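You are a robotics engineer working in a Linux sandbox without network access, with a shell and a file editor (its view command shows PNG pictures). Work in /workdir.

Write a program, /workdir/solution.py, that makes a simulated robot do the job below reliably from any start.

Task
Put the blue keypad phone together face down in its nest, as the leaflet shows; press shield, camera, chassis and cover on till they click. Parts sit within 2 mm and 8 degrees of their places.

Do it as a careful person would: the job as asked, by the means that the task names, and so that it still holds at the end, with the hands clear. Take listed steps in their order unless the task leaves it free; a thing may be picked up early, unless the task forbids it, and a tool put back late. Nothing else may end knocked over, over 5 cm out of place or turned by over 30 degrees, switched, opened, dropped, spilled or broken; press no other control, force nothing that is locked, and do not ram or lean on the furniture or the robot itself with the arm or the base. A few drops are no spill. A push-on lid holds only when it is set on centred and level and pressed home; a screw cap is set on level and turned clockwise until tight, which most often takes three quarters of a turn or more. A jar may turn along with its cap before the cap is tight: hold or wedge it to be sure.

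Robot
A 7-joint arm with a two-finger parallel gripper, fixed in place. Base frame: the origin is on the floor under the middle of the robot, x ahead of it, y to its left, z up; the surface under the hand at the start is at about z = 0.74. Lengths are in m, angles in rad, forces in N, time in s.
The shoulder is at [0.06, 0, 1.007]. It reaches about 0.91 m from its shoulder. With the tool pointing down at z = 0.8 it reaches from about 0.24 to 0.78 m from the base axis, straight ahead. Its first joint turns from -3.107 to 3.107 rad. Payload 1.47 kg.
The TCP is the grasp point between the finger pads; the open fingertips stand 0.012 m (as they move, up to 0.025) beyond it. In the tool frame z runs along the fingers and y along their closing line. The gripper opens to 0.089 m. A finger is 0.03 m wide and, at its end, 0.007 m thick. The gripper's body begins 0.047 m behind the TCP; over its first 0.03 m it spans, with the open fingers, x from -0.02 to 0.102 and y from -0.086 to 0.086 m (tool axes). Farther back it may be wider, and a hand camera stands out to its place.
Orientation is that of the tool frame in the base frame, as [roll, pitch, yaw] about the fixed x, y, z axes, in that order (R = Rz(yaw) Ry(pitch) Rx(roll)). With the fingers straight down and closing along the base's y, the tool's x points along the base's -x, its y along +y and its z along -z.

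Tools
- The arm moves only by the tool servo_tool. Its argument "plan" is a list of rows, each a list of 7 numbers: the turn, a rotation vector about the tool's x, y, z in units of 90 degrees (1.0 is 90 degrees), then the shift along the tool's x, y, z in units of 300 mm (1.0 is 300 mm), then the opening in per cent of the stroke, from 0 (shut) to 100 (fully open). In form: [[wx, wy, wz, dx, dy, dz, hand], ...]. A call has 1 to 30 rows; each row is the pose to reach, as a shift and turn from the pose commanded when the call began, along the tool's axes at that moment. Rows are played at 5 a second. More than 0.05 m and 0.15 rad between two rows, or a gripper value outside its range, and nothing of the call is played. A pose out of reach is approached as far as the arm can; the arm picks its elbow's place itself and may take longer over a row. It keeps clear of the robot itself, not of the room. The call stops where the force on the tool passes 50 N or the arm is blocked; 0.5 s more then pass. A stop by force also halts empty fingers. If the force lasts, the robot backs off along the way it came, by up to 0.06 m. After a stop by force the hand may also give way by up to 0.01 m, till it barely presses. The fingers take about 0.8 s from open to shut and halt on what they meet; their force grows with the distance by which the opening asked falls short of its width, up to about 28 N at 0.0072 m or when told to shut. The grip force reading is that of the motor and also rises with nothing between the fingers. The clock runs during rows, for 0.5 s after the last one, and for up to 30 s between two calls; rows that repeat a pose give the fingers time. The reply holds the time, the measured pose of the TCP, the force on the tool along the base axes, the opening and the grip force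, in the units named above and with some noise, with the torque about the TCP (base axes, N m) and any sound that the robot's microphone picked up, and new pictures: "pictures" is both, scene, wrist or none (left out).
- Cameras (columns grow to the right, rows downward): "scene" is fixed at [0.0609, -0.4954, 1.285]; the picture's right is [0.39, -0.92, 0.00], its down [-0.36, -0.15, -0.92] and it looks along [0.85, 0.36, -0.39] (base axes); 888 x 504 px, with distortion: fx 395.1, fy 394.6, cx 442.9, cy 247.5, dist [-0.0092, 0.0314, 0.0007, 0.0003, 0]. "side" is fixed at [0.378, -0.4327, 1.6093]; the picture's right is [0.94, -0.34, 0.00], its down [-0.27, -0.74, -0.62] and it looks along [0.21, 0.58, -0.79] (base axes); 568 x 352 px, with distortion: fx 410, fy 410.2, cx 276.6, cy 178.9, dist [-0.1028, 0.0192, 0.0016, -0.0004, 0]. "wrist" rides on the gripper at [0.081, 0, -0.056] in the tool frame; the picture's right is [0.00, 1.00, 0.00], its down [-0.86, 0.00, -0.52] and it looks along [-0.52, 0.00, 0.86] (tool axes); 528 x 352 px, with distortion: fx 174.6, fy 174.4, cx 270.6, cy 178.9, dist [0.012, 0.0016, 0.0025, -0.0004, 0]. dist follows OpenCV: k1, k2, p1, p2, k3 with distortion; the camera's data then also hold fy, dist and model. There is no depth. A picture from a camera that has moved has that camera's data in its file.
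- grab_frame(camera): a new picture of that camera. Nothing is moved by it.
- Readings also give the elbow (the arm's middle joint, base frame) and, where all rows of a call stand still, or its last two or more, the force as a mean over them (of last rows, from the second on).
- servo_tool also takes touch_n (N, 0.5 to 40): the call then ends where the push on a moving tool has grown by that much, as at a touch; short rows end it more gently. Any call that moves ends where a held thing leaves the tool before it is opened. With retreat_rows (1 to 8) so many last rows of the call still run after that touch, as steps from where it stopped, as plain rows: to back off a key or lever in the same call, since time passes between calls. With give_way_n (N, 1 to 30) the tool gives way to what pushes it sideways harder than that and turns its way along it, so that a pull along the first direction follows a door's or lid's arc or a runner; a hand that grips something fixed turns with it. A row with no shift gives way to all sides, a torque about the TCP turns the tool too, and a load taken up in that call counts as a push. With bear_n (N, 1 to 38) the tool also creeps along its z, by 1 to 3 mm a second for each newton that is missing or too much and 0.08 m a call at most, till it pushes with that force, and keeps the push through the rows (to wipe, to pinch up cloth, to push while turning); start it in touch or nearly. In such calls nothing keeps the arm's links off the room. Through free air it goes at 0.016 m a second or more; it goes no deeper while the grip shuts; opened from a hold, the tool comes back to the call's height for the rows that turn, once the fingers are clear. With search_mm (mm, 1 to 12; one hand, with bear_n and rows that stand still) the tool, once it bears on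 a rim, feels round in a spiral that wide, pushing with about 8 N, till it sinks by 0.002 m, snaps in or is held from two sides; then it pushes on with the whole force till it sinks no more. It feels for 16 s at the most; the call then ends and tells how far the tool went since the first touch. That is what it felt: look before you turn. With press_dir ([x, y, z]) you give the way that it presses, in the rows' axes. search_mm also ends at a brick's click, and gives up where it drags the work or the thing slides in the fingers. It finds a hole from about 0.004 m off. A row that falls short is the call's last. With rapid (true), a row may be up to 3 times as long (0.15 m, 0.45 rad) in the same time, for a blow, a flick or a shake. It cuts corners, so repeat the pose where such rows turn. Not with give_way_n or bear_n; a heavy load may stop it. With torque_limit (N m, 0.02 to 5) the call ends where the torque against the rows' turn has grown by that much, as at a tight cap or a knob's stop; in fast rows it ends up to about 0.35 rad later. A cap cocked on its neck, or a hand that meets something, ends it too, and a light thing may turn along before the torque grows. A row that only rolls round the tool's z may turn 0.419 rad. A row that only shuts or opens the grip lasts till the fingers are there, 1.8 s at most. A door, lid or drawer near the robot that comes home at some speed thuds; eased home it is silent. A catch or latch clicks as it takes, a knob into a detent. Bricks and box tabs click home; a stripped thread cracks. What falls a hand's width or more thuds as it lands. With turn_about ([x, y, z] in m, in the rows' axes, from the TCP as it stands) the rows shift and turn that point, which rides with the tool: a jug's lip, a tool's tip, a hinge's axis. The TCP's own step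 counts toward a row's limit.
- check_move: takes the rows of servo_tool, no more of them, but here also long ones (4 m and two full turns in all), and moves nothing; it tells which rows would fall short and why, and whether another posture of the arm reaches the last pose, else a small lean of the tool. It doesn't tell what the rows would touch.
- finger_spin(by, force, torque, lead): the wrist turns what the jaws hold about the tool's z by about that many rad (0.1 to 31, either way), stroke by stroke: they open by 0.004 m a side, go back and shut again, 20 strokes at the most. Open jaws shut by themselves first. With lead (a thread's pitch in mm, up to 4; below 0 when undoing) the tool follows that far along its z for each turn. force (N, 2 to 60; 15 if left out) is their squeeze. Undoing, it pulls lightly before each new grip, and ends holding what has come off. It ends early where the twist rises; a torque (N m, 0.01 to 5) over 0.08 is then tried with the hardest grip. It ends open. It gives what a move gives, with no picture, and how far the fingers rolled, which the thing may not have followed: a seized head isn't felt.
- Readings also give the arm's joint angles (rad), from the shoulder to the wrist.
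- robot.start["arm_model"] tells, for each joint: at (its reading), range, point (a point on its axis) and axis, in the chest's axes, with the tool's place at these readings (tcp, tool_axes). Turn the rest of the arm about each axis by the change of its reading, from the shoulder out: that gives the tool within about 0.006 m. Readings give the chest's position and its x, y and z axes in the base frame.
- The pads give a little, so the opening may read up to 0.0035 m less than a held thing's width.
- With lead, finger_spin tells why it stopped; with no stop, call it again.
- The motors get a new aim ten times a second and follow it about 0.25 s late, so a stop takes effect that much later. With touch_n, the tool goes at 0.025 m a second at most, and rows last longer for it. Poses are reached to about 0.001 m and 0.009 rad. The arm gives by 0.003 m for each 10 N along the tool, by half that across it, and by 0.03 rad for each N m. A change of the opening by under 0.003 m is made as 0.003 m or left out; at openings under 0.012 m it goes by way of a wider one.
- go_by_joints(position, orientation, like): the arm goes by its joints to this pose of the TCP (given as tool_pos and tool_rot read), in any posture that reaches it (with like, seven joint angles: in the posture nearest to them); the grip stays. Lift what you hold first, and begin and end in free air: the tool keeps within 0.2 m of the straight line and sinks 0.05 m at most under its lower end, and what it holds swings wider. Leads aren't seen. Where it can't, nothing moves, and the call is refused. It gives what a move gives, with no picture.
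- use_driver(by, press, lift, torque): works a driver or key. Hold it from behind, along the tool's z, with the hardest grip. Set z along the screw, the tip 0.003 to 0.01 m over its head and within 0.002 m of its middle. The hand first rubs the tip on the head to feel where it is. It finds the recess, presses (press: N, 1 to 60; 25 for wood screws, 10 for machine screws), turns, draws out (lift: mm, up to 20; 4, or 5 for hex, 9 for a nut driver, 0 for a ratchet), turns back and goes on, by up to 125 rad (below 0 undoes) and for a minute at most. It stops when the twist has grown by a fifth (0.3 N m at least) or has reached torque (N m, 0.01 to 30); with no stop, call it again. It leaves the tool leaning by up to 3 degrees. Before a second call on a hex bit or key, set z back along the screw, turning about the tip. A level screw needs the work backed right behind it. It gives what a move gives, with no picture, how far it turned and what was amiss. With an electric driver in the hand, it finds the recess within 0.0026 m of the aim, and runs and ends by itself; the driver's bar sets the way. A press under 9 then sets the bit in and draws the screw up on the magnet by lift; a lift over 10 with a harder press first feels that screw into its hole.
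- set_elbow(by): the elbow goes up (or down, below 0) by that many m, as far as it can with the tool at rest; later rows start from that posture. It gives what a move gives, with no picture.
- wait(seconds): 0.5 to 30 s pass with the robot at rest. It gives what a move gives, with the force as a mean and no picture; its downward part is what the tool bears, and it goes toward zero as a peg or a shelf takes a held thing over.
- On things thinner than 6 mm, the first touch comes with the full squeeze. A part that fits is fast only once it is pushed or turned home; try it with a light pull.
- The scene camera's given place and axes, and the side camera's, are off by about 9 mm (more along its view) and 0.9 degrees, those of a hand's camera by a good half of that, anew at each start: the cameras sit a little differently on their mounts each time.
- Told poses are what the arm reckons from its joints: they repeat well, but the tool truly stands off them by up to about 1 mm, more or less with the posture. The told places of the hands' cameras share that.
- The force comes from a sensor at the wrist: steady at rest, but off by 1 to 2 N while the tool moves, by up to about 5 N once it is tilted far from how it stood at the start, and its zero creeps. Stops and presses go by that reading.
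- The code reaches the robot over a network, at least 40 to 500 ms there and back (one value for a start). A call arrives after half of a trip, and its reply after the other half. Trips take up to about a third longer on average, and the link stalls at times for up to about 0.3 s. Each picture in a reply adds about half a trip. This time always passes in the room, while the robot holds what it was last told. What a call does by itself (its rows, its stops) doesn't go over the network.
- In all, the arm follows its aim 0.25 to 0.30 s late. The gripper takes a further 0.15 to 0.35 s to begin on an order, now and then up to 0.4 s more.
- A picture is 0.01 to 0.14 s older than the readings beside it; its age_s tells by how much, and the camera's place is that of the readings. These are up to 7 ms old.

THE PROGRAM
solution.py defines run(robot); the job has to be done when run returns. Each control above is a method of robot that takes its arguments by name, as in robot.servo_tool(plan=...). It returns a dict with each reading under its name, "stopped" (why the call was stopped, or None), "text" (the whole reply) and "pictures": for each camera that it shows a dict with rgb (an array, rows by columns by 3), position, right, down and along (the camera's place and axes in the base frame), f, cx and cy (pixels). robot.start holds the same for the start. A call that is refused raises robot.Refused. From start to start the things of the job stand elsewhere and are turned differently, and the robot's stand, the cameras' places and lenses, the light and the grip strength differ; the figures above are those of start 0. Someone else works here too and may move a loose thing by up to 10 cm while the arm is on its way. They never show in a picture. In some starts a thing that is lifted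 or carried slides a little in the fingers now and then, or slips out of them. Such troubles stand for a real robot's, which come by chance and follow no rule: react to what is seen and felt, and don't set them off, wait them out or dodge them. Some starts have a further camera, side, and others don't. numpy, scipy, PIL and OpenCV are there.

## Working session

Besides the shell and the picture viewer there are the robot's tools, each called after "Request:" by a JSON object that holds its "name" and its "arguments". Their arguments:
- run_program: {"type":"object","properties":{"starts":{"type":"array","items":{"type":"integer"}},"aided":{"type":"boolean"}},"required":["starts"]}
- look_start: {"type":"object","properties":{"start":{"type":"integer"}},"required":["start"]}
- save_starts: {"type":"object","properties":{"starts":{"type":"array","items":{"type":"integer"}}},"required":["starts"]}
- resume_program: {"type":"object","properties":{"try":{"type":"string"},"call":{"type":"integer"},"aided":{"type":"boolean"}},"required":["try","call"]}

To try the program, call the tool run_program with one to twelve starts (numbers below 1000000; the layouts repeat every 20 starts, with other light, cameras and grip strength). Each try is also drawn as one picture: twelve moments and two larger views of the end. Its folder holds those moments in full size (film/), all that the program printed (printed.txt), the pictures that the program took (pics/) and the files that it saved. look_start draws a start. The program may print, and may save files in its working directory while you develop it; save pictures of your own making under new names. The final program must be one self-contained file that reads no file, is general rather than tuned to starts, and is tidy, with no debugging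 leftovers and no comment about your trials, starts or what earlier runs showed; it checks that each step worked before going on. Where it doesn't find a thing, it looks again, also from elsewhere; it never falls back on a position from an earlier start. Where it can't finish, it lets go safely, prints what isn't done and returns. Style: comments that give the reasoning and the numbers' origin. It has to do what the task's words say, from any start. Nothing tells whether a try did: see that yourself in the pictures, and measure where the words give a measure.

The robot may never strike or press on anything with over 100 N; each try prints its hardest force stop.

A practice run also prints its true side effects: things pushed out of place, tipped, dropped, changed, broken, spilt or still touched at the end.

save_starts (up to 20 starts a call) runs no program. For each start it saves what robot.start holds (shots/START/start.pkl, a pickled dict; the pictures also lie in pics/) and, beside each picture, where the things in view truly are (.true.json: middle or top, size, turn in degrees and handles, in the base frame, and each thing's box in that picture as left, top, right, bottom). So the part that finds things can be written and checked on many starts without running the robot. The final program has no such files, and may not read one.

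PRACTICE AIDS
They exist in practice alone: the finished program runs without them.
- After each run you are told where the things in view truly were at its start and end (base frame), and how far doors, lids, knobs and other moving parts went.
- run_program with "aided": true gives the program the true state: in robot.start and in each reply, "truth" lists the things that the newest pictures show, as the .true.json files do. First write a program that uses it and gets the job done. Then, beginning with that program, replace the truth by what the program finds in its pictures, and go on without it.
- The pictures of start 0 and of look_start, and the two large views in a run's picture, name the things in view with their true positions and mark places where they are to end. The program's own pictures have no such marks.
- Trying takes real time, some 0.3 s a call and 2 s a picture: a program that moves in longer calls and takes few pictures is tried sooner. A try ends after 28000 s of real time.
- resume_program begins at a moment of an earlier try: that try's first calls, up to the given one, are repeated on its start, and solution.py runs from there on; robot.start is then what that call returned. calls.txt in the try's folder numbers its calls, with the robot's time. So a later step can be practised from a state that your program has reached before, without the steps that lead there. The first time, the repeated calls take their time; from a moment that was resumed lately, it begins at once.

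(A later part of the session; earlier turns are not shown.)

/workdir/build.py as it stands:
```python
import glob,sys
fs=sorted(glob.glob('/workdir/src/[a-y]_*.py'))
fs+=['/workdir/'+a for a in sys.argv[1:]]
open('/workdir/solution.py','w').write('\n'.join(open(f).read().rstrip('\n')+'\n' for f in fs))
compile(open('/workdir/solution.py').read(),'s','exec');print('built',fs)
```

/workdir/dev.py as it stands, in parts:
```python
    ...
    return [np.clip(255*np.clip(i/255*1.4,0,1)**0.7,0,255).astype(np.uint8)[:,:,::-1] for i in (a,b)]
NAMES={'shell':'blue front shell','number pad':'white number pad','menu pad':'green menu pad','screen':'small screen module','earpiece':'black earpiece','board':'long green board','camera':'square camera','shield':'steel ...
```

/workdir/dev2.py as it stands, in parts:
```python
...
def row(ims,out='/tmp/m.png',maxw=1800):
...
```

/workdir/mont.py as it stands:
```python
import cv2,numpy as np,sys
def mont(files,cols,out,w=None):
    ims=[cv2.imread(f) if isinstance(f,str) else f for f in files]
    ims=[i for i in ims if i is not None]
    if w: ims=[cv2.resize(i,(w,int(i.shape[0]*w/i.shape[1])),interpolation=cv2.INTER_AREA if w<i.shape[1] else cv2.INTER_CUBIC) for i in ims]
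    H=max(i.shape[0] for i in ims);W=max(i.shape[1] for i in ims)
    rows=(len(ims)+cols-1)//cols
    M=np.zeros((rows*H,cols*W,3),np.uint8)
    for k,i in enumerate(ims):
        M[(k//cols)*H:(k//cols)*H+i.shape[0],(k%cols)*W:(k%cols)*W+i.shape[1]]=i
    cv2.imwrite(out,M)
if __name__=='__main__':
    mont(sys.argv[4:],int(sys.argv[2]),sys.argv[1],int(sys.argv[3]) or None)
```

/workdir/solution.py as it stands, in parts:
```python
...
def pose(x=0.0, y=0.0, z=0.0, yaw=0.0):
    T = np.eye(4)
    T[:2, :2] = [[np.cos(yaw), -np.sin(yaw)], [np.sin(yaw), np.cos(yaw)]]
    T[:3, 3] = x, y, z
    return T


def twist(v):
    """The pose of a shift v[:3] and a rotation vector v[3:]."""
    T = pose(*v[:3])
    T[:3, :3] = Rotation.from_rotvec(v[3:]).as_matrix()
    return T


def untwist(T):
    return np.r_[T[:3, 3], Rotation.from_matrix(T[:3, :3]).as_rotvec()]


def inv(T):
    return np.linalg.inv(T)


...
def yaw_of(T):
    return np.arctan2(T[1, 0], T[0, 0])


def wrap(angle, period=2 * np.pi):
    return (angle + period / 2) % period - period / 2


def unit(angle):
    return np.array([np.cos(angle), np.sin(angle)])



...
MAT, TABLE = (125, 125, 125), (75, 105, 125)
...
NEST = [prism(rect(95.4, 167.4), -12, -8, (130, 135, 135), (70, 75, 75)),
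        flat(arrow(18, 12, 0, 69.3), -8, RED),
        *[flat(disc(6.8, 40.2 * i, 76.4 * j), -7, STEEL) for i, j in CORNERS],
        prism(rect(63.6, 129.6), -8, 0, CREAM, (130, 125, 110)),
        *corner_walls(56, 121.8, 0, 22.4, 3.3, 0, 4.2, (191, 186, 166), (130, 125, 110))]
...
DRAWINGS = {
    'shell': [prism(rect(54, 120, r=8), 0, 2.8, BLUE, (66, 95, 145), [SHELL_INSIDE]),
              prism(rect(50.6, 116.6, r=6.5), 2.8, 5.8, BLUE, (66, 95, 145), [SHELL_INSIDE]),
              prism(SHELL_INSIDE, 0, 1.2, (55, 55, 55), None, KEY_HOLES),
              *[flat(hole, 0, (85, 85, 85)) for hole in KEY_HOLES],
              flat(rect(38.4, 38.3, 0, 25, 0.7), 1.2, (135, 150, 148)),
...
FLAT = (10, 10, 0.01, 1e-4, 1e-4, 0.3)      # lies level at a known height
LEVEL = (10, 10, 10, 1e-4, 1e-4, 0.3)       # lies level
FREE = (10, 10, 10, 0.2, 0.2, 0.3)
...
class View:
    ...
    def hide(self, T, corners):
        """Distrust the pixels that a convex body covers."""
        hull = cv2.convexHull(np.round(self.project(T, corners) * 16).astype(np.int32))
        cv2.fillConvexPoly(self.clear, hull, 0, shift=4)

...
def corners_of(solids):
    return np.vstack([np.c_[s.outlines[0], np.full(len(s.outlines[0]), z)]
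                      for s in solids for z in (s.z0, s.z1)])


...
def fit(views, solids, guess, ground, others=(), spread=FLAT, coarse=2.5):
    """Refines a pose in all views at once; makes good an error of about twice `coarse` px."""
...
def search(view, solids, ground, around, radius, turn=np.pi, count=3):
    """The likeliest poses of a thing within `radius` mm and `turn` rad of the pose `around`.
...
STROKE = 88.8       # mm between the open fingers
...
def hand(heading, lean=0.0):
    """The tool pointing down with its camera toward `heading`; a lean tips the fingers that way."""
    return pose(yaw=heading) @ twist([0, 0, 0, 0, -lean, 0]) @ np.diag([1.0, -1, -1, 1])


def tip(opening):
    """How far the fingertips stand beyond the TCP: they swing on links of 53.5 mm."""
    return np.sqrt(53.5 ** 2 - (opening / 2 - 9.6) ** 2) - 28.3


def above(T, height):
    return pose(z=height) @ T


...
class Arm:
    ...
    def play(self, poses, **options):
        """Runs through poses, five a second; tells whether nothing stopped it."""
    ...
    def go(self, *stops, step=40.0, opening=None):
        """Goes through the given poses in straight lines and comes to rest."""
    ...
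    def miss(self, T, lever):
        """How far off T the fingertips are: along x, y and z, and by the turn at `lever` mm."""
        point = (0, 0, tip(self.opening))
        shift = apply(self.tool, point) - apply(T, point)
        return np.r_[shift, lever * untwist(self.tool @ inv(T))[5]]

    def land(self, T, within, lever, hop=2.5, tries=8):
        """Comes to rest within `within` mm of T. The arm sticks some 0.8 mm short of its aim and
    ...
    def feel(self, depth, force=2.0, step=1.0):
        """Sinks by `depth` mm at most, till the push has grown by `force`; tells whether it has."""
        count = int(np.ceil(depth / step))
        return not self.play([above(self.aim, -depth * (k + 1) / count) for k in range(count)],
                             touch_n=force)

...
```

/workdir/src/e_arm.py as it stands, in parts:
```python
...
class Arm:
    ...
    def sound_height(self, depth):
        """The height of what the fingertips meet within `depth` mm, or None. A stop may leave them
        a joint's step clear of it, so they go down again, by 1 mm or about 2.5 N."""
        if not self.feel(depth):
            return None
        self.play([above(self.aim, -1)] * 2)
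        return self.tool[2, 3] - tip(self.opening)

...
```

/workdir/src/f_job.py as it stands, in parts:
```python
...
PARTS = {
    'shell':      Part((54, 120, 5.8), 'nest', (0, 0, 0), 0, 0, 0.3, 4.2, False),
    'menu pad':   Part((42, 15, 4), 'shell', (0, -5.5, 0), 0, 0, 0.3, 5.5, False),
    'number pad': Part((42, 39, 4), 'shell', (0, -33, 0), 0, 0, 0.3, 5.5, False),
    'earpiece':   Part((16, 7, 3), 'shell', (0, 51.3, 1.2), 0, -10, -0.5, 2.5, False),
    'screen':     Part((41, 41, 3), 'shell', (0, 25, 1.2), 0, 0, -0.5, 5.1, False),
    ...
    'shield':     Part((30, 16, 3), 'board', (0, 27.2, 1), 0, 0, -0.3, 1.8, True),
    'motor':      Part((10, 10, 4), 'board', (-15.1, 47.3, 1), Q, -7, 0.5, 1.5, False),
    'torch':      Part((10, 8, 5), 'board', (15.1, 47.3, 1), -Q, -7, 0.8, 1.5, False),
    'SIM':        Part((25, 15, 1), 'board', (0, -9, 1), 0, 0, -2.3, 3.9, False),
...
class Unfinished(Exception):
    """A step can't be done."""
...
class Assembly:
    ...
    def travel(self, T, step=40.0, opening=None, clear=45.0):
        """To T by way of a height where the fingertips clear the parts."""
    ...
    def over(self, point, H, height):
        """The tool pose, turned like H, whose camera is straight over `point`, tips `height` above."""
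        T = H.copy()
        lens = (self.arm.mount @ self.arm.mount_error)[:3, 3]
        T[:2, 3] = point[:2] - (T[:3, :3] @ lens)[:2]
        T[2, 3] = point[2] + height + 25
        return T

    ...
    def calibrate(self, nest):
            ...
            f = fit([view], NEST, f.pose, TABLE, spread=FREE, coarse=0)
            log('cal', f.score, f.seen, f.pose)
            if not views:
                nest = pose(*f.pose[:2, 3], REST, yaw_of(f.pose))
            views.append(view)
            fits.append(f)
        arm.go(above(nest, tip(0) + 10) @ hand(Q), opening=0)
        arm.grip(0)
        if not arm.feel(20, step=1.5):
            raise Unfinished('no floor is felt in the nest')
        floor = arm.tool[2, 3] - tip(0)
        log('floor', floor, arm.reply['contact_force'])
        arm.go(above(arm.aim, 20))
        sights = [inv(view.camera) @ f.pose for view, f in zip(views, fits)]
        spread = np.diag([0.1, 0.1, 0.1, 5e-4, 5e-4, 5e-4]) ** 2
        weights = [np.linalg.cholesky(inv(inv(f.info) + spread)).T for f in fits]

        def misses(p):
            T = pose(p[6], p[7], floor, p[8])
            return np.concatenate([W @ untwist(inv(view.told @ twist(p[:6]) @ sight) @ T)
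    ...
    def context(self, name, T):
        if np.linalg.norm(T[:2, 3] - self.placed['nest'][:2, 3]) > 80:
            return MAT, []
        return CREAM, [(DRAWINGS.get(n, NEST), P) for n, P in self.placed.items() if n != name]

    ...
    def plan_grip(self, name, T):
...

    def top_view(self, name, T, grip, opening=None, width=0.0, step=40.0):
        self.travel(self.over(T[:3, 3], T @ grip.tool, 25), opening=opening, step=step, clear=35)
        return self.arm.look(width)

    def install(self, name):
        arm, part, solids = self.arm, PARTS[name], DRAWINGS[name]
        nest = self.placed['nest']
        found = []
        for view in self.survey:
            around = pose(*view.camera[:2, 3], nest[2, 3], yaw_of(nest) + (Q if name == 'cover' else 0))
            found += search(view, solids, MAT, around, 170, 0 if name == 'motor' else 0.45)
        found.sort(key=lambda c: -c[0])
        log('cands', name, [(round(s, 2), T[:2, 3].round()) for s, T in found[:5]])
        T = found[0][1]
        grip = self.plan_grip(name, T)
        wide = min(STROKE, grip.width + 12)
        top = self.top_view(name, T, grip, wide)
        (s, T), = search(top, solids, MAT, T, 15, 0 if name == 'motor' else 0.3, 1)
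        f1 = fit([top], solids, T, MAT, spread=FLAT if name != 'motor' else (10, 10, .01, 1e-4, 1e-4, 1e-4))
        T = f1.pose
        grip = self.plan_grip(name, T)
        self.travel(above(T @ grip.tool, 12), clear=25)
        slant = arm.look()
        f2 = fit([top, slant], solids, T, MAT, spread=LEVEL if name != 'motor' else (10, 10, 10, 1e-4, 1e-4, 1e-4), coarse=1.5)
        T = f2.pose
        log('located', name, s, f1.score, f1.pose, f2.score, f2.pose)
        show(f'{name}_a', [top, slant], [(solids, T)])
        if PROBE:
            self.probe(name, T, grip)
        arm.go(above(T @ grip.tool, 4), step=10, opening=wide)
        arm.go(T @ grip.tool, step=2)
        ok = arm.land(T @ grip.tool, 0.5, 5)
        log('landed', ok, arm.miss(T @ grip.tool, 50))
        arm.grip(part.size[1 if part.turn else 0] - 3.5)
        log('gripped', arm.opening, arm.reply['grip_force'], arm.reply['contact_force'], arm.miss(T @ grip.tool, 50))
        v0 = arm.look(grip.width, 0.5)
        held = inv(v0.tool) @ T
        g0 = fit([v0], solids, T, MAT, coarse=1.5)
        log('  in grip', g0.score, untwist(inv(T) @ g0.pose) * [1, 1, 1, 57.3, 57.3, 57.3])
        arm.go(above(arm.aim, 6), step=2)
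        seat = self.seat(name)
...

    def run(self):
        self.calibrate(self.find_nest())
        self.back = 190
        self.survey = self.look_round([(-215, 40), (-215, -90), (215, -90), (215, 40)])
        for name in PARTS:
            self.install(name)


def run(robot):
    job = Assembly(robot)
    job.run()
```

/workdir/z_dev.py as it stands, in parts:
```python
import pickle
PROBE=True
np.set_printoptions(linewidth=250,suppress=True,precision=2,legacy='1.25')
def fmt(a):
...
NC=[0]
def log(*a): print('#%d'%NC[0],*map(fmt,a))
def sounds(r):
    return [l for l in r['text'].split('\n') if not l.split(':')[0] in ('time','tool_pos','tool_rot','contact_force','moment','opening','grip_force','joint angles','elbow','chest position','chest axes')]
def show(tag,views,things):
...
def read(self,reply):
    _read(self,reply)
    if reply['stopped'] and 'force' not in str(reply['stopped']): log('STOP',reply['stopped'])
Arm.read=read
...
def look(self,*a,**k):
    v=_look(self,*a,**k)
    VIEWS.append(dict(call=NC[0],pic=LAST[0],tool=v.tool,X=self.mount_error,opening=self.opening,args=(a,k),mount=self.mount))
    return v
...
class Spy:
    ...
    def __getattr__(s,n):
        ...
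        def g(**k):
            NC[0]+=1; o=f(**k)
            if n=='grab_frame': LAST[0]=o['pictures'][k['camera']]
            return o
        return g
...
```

```bash
cd /workdir && python - <<'E'
s=open('/workdir/src/f_job.py').read()
s=s.replace("(-15.1, 47.3, 1), Q, -7, 0.5, 1.5","(-15.1, 47.3, 1), -Q, -7, 0.5, 2.6").replace("(15.1, 47.3, 1), -Q, -7, 0.8, 1.5","(15.1, 47.3, 1), Q, -7, 0.8, 2.3")
s=s.replace('''        if not arm.feel(20, step=1.5):
            raise Unfinished('no floor is felt in the nest')
        floor = arm.tool[2, 3] - tip(0)
''','''        floor = arm.sound_height(20)
        if floor is None:
            raise Unfinished('no floor is felt in the nest')
''')
a=s.index('    def top_view(');b=s.index('    def run(self):')
s=s[:a]+'''    def top_view(self, name, T, grip, opening=None, width=0.0, step=40.0):
        H = T @ grip.tool
        ahead = max(0, PARTS[name].size[1] / 2 - 18) * unit(yaw_of(H))
        self.travel(self.over(T[:3, 3] + (*ahead, 0), H, 25), opening=opening, step=step, clear=35)
        return self.arm.look(width)

    def install(self, name):
        arm, part, solids = self.arm, PARTS[name], DRAWINGS[name]
        nest = self.placed['nest']
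        rest = nest[2, 3] - 1.2
        found = []
        for view in self.survey:
            around = pose(*view.camera[:2, 3], rest, yaw_of(nest) + (Q if name == 'cover' else 0))
            found += search(view, solids, MAT, around, 170, 0 if name == 'motor' else 0.45)
        found.sort(key=lambda c: -c[0])
        log('==', name, 'cands', [(round(s, 2), T[:2, 3].round()) for s, T in found[:3]])
        T = found[0][1]
        grip = self.plan_grip(name, T)
        wide = min(STROKE, grip.width + 12)
        top = self.top_view(name, T, grip, wide)
        (s, T), = search(top, solids, MAT, T, 15, 0 if name == 'motor' else 0.3, 1)
        f1 = fit([top], solids, T, MAT, spread=FLAT if name != 'motor' else (10, 10, .01, 1e-4, 1e-4, 1e-4), coarse=4)
        T = f1.pose
        grip = self.plan_grip(name, T)
        self.travel(above(T @ grip.tool, 12), clear=25)
        slant = arm.look()
        f2 = fit([top, slant], solids, T, MAT, spread=LEVEL if name != 'motor' else (10, 10, 10, 1e-4, 1e-4, 1e-4), coarse=1.5)
        seen = f2.pose
        T = pose(*seen[:2, 3], rest, yaw_of(seen))
        log('located', s, f1.score, f1.pose, f2.score, f2.pose, truth(name))
        show(f'{name}_a', [top, slant], [(solids, seen)])
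        if f2.score < 0.3 or abs(seen[2, 3] - rest) > 3:
            raise Unfinished('not found')
        arm.go(above(T @ grip.tool, 5), step=10, opening=wide)
        ok = arm.land(T @ grip.tool, 0.45, 5)
        log('landed', ok, arm.miss(T @ grip.tool, 50))
        arm.grip(part.size[1 if part.turn else 0] - 3.5)
        log('gripped', arm.opening, arm.reply['grip_force'], arm.reply['contact_force'], arm.miss(T @ grip.tool, 50))
        v0 = arm.look(grip.width, 0.5)
        held = inv(v0.tool) @ T
        g0 = fit([v0], solids, seen, MAT, coarse=1.5)
        log('  in grip', g0.score, D(seen, g0.pose))
        show(f'{name}_b', [v0], [(solids, g0.pose)])
        if arm.reply['grip_force'] < 10:
            raise Unfinished('no grip')
        arm.go(above(arm.aim, 8), step=2)
        seat = self.seat(name)
        v1 = self.top_view(name, seat, grip, width=grip.width, step=25)
        was = v1.tool @ inv(v0.tool) @ g0.pose
        g1 = fit([v1], solids, was, *self.context(name, was), spread=(3, 3, 0.01, 1e-4, 1e-4, 0.1), coarse=1.5)
        log('  carried', g1.score, D(was, g1.pose), arm.opening, arm.reply['grip_force'], truth(name))
        show(f'{name}_c', [v1], [(solids, g1.pose)])
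        v1.hide(g1.pose, corners_of(solids))
        c = fit([v1], DRAWINGS.get(part.carrier, NEST), self.placed[part.carrier], *self.context(part.carrier, seat), coarse=1.5)
        log('  carrier', c.score, c.seen, D(self.placed[part.carrier], c.pose))
        show(f'{name}_d', [v1], [(DRAWINGS.get(part.carrier, NEST), c.pose)])
        self.placed[part.carrier] = c.pose
        # The pads centre the part and square it; along them it stays where it lay.
        G = inv(held)
        if abs(wrap(yaw_of(grip.tool) - Q, Q)) < 0.01:
            slide = untwist(inv(grip.tool) @ G)
            G = grip.tool @ twist([slide[0], 0, slide[2], 0, slide[4], 0])
        seat = self.seat(name)
        goal = seat @ G
        self.travel(above(goal, part.rim + 4), step=20, clear=30)
        lever = max(part.size) / 2
        ok = arm.land(above(goal, part.rim + 0.8), 0.2, lever)
        log('  hover', ok, arm.miss(goal, lever), arm.reply['contact_force'])
        if name in ('shell', 'chassis', 'cover'):
            touched = arm.feel(part.rim + 4, step=0.8)
            log('  touch', touched, arm.miss(goal, lever), arm.reply['contact_force'])
        v2 = arm.look(grip.width, 0.5)
        show(f'{name}_e', [v2], [(solids, v2.tool @ inv(v0.tool) @ g0.pose)])
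        arm.grip(grip.width + 5)
        log('  released', arm.miss(goal, lever), arm.reply['contact_force'], sounds(arm.reply))
        arm.go(above(arm.aim, 8), step=3)
        slant = arm.look()
        top = self.top_view(name, seat, grip)
        f = fit([top, slant], solids, seat, *self.context(name, seat), spread=FREE, coarse=2.5)
        log('  RESULT', f.score, D(seat, f.pose), truth(name))
        show(f'{name}_f', [top, slant], [(solids, f.pose)])
        self.placed[name] = pose(*f.pose[:2, 3], seat[2, 3], yaw_of(f.pose))
        self.pat(name)

    def pat(self, name):
        arm, part = self.arm, PARTS[name]
        x, y = {'shell': (0, 25), 'motor': (-10, 0), 'torch': (10, 0), 'earpiece': (0, -2.5), 'chassis': (0, 26),
                'board': (0, -27)}.get(name, (0, 0))
        P = self.placed[name] @ pose(x, y, part.size[2] + tip(0)) @ hand(Q if name == 'camera' else 0)
        self.travel(above(P, 10), opening=0, clear=30)
        arm.grip(0)
        arm.land(above(P, 5), 0.6, 1)
        floor = self.placed['nest'][2, 3]
        h = arm.sound_height(14)
        height = lambda: round(arm.tool[2, 3] - tip(0) - floor, 2)
        log('  PAT: top above floor', h and h - floor, 'model', P[2, 3] - tip(0) - floor, arm.reply['contact_force'])
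        if part.clicks:
            for force in (8, 14, 20, 26, 32, 38):
                arm.play([arm.aim] * 3, bear_n=force)
                log('  press', force, height(), arm.reply['contact_force'], sounds(arm.reply))
                if 'click' in arm.reply['text']:
                    break
            arm.aim = arm.tool
            arm.go(above(P, 5), step=3)
            h = arm.sound_height(14)
            log('  PAT: top above floor', h and h - floor, arm.reply['contact_force'])
        if name in ('board', 'chassis', 'cover'):
            self.placed[name][2, 3] = h - {'board': 1}.get(name, part.size[2])
        arm.go(above(P, 10), step=4)

'''+s[b:]
s=s.replace('''    job = Assembly(robot)
    job.run()''','''    job = Assembly(robot)
    try:
        job.run()
    except Unfinished as why:
        print('Not done:', why)''')
open('/workdir/src/f_job.py','w').write(s)

s=open('/workdir/z_dev.py').read()
s=s.replace("PROBE=True\n","")
s=s.replace("def log(*a): print('#%d'%NC[0],*map(fmt,a))","LOGF=open('log.txt','w')\ndef log(*a): print('#%d'%NC[0],*map(fmt,a),file=LOGF,flush=True)\ndef D(A,B): return untwist(inv(A)@B)*[1,1,1,57.3,57.3,57.3]\n"+
"""NAMES={'shell':'blue front shell','number pad':'white number pad','menu pad':'green menu pad','screen':'small screen module','earpiece':'black earpiece','board':'long green board','camera':'square camera','shield':'steel board shield','motor':'coin motor','torch':'white torch module','SIM':'yellow sim card','speaker':'ringer speaker','chassis':'rear chassis','battery':'small grey battery','cover':'blue battery cover'}
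TRUTH={}
def truth(n):
    t=TRUTH.get(NAMES[n])
    return '' if t is None else 'TRUE %s yaw %s tilt %s z %s'%([round(1000*c) for c in t['centre'][:2]],t.get('yaw'),t.get('tilt'),[round(1000*c) for c in t.get('foot_top_z',[])])""")
s=s.replace("'chest position','chest axes')]","'chest position','chest axes','mean force',\"joints allow a turn about the tool's z of\",'truth') and len(l)<300]")
s=s.replace("            return o","            if n!='grab_frame' and sounds(o) and not o['stopped']: log('   TEXT',sounds(o))\n            for t in o.get('truth') or []: TRUTH[t['name']]=t\n            return o")
s=s.replace("if reply['stopped'] and 'force' not in str(reply['stopped']): log('STOP',reply['stopped'])","if reply['stopped'] and 'touch' not in str(reply['stopped']): log('STOP',reply['stopped'])")
open('/workdir/z_dev.py','w').write(s)
E
python build.py z_dev.py >/dev/null; grep -c . solution.py
```

```text
780
```

Request:
{"name": "run_program", "arguments": {"starts": [14], "aided": true}}

```text
start 14: the program ran to its end; ended at 117 s after 64 calls; force stops 0; side effects: kp nav is still touched; picture: runs/011_start14/film.png
truly, at the start (base frame, m): blue front shell middle [0.52, 0.151, 0.756], turned -100.0 degrees; white number pad middle [0.686, -0.174, 0.755], turned -74.0 degrees; green menu pad middle [0.523, -0.149, 0.755], turned -74.0 degrees; long green board middle [0.551, 0.324, 0.754], turned -100.0 degrees; small screen module middle [0.665, -0.102, 0.754], turned -74.0 degrees; black earpiece middle [0.592, -0.126, 0.754], turned -74.0 degrees; white torch module middle [0.622, -0.228, 0.755], turned -74.0 degrees; coin motor middle [0.636, -0.277, 0.755], turned -74.0 degrees; ringer speaker middle [0.544, -0.221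, 0.755], turned -74.0 degrees; yellow sim card middle [0.564, -0.29, 0.753], turned -74.0 degrees; small grey battery middle [0.652, 0.136, 0.756], turned -100.0 degrees; steel board shield middle [0.708, -0.248, 0.755], turned -74.0 degrees; square camera middle [0.607, -0.177, 0.755], turned -74.0 degrees; rear chassis middle [0.535, 0.238, 0.757], turned -100.0 degrees; blue battery cover middle [0.675, 0.264, 0.756], turned -10.0 degrees; housing rest middle [0.59, 0.228, 0.746], turned -100.0 degrees
truly, at the end (base frame, m): blue front shell middle [0.639, -0.003, 0.757], turned -90.0 degrees; white number pad middle [0.686, -0.174, 0.755], turned -74.0 degrees; green menu pad middle [0.523, -0.149, 0.755], turned -74.0 degrees; long green board middle [0.551, 0.324, 0.754], turned -100.0 degrees; small screen module middle [0.665, -0.102, 0.754], turned -74.0 degrees; black earpiece middle [0.592, -0.126, 0.754], turned -74.0 degrees; white torch module middle [0.622, -0.228, 0.755], turned -74.0 degrees; coin motor middle [0.636, -0.277, 0.755], turned -74.0 degrees; ringer speaker middle [0.544, -0.221, 0.755], turned -74.0 degrees; yellow sim card middle [0.564, -0.29, 0.753], turned -74.0 degrees; small grey battery middle [0.652, 0.136, 0.756], turned -100.0 degrees; steel board shield middle [0.708, -0.248, 0.755], turned -74.0 degrees; square camera middle [0.607, -0.177, 0.755], turned -74.0 degrees; rear chassis middle [0.535, 0.238, 0.757], turned -100.0 degrees; blue battery cover middle [0.675, 0.264, 0.756], turned -10.0 degrees; module rest middle [0.619, -0.199, 0.746], turned -74.0 degrees
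Not done: no grip
```

```bash
cd /workdir && cat runs/011_start14/log.txt; python - <<'E'
from dev2 import *
import glob
fs=sorted(glob.glob('runs/011_start14/ov_*menu*'))
row([cv2.imread(f) for f in fs])
E
```

```text
#3 nest? 0.40 (0.71 1.00 [639.58 -12.64 753.00 -90.05°])
#5 cal 0.78 1.00 [637.54 -7.05 761.07 -90.06°]
#7 cal 0.67 0.92 [642.00 -3.67 761.47 -89.87°]
#9 cal 0.72 0.96 [636.57 -5.21 761.18 -90.00°]
#11 cal 0.77 1.00 [636.61 -6.51 761.15 -90.15°]
#13 cal 0.72 1.00 [640.57 -6.56 761.59 -89.95°]
#16 STOP stopped in row 9: the force on the tool changed by as much as was asked; the commanded pose now lies on the row's line, as far along as the tool got
#17 floor 754.99 [-0.4, -0.3, 2.6]
#18 X [-1.76 -1.94  6.09] [ 0.34 -0.35 -0.22] nest [639.26 -3.96 754.99 -89.94°]
#18   res [-0.05  0.18  0.38  0.1   0.04 -0.01]
#18   res [ 0.01  0.06 -0.18 -0.2  -0.25 -0.07]
#18   res [-0.07  0.18  0.12 -0.34  0.12  0.06]
#18   res [ 0.16  0.38  0.1  -0.18  0.07  0.02]
#18   res [-0.03 -0.49 -0.04  0.06 -0.07 -0.  ]
#26 == shell cands [(0.64, array([520., 152.])), (0.49, array([523., 152.])), (0.41, array([624., 141.]))]
#26 grip shell 0 0 0
#28 grip shell 0 0 0
#30 located 0.79 0.71 [520.08 150.24 753.79 -99.85°] 0.67 [520.06 150.29 754.15 -99.84°] TRUE [520, 151] yaw -100.0 tilt 0 z [753, 759]
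#32 landed True [-0.27 -0.46  0.69 -0.31]
#33 gripped 53.80 17.20 [0.2, -0.3, 0.5] [-0.27 -0.47  0.89 -0.31]
#34   in grip 0.65 [ 1.53 -0.76  0.   -0.   -0.   -0.06]
#37   carried 0.61 [-0.4   0.11  0.   -0.    0.   -0.32] 53.80 17.90 TRUE [598, -5] yaw -90.0 tilt 0 z [782, 788]
#37   carrier 0.03 0.60 [-0.21 -0.27  0.    0.    0.   -0.08]
#40   hover True [0.16 0.09 5.12 0.02] [-0.2, -0.4, 0.2]
#41 STOP stopped in row 11: the force on the tool changed by as much as was asked; the commanded pose now lies on the row's line, as far along as the tool got
#41   touch True [-0.14  0.09 -0.08  0.02] [-0.1, -0.4, 0.7]
#43   released [-0.04  0.09 -0.08  0.02] [0.1, -0.5, 0.2] []
#47   RESULT 0.58 [ 0.45  0.48  0.62  0.03  0.33 -0.06] TRUE [639, -3] yaw -90.0 tilt 0 z [754, 760]
#51 STOP stopped in row 12: the force on the tool changed by as much as was asked; the commanded pose now lies on the row's line, as far along as the tool got
#52   PAT: top above floor 1.10 model 5.80 [0.1, -0.4, 2.4]
#53 == menu pad cands [(0.65, array([ 522., -149.])), (0.48, array([ 521., -150.])), (0.34, array([ 633., -285.]))]
#53 grip menu pad 0 0 0
#55 grip menu pad 0 0 0
#57 located 0.61 0.66 [522.92 -149.59 753.79 -73.66°] 0.64 [522.95 -149.62 754.32 -73.64°] TRUE [523, -149] yaw -74.0 tilt 0 z [753, 757]
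#62 landed True [ 0.01  0.03  0.08 -0.08]
#63 gripped 42.10 8.90 [0.1, -0.3, 0.3] [-0.09  0.02  0.08 -0.08]
#64   in grip 0.56 [ 0.   -0.16  0.   -0.    0.    0.28]
```

View /tmp/m.png

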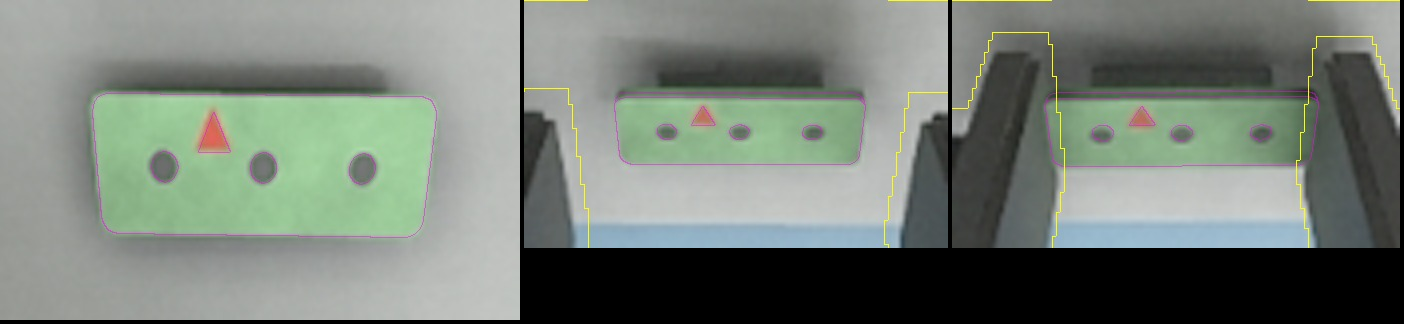

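```bash
cd /workdir && python - <<'E'
s=open('/workdir/src/f_job.py').read()
s=s.replace("if arm.reply['grip_force'] < 10:","if arm.opening < arm.asked + 1.8:")
s=s.replace("        self.placed[part.carrier] = c.pose\n","        if part.carrier != 'nest':\n            self.placed[part.carrier] = c.pose\n")
open('/workdir/src/f_job.py','w').write(s)
s=open('/workdir/z_dev.py').read()
s=s.replace("'touch' not in str","'as was asked' not in str")
open('/workdir/z_dev.py','w').write(s)
E
python build.py z_dev.py >/dev/null
```

```text
(no output)
```

Request:
{"name": "run_program", "arguments": {"starts": [14], "aided": true}}

```text
start 14: the program ran to its end; ended at 915 s after 522 calls; force stops 0; side effects: none; picture: runs/012_start14/film.png
truly, at the start (base frame, m): blue front shell middle [0.52, 0.151, 0.756], turned -100.0 degrees; white number pad middle [0.686, -0.174, 0.755], turned -74.0 degrees; green menu pad middle [0.523, -0.149, 0.755], turned -74.0 degrees; long green board middle [0.551, 0.324, 0.754], turned -100.0 degrees; small screen module middle [0.665, -0.102, 0.754], turned -74.0 degrees; black earpiece middle [0.592, -0.126, 0.754], turned -74.0 degrees; white torch module middle [0.622, -0.228, 0.755], turned -74.0 degrees; coin motor middle [0.636, -0.277, 0.755], turned -74.0 degrees; ringer speaker middle [0.544, -0.221, 0.755], turned -74.0 degrees; yellow sim card middle [0.564, -0.29, 0.753], turned -74.0 degrees; small grey battery middle [0.652, 0.136, 0.756], turned -100.0 degrees; steel board shield middle [0.708, -0.248, 0.755], turned -74.0 degrees; square camera middle [0.607, -0.177, 0.755], turned -74.0 degrees; rear chassis middle [0.535, 0.238, 0.757], turned -100.0 degrees; blue battery cover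 middle [0.675, 0.264, 0.756], turned -10.0 degrees; housing rest middle [0.59, 0.228, 0.746], turned -100.0 degrees
truly, at the end (base frame, m): blue front shell middle [0.639, -0.003, 0.757], turned -90.0 degrees; white number pad middle [0.605, -0.003, 0.756], turned -90.0 degrees; green menu pad middle [0.633, -0.003, 0.756], turned -90.0 degrees; long green board middle [0.639, -0.003, 0.76], turned -90.0 degrees; small screen module middle [0.663, -0.004, 0.757], turned -90.0 degrees; black earpiece middle [0.69, -0.003, 0.757], turned -90.0 degrees; white torch module middle [0.685, -0.018, 0.762], turned -91.0 degrees; coin motor middle [0.686, 0.011, 0.761], turned -74.0 degrees; ringer speaker middle [0.593, -0.004, 0.762], turned -90.0 degrees; yellow sim card middle [0.629, -0.004, 0.76], turned -90.0 degrees; small grey battery middle [0.63, -0.004, 0.765], turned -90.0 degrees; steel board shield middle [0.666, -0.003, 0.761], turned -90.0 degrees; square camera middle [0.686, -0.004, 0.762], turned -90.0 degrees; rear chassis middle [0.639, -0.003, 0.761], turned -90.0 degrees; blue battery cover middle [0.639, -0.003, 0.766], turned -90.0 degrees; module rest middle [0.619, -0.199, 0.746], turned -74.0 degrees
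```

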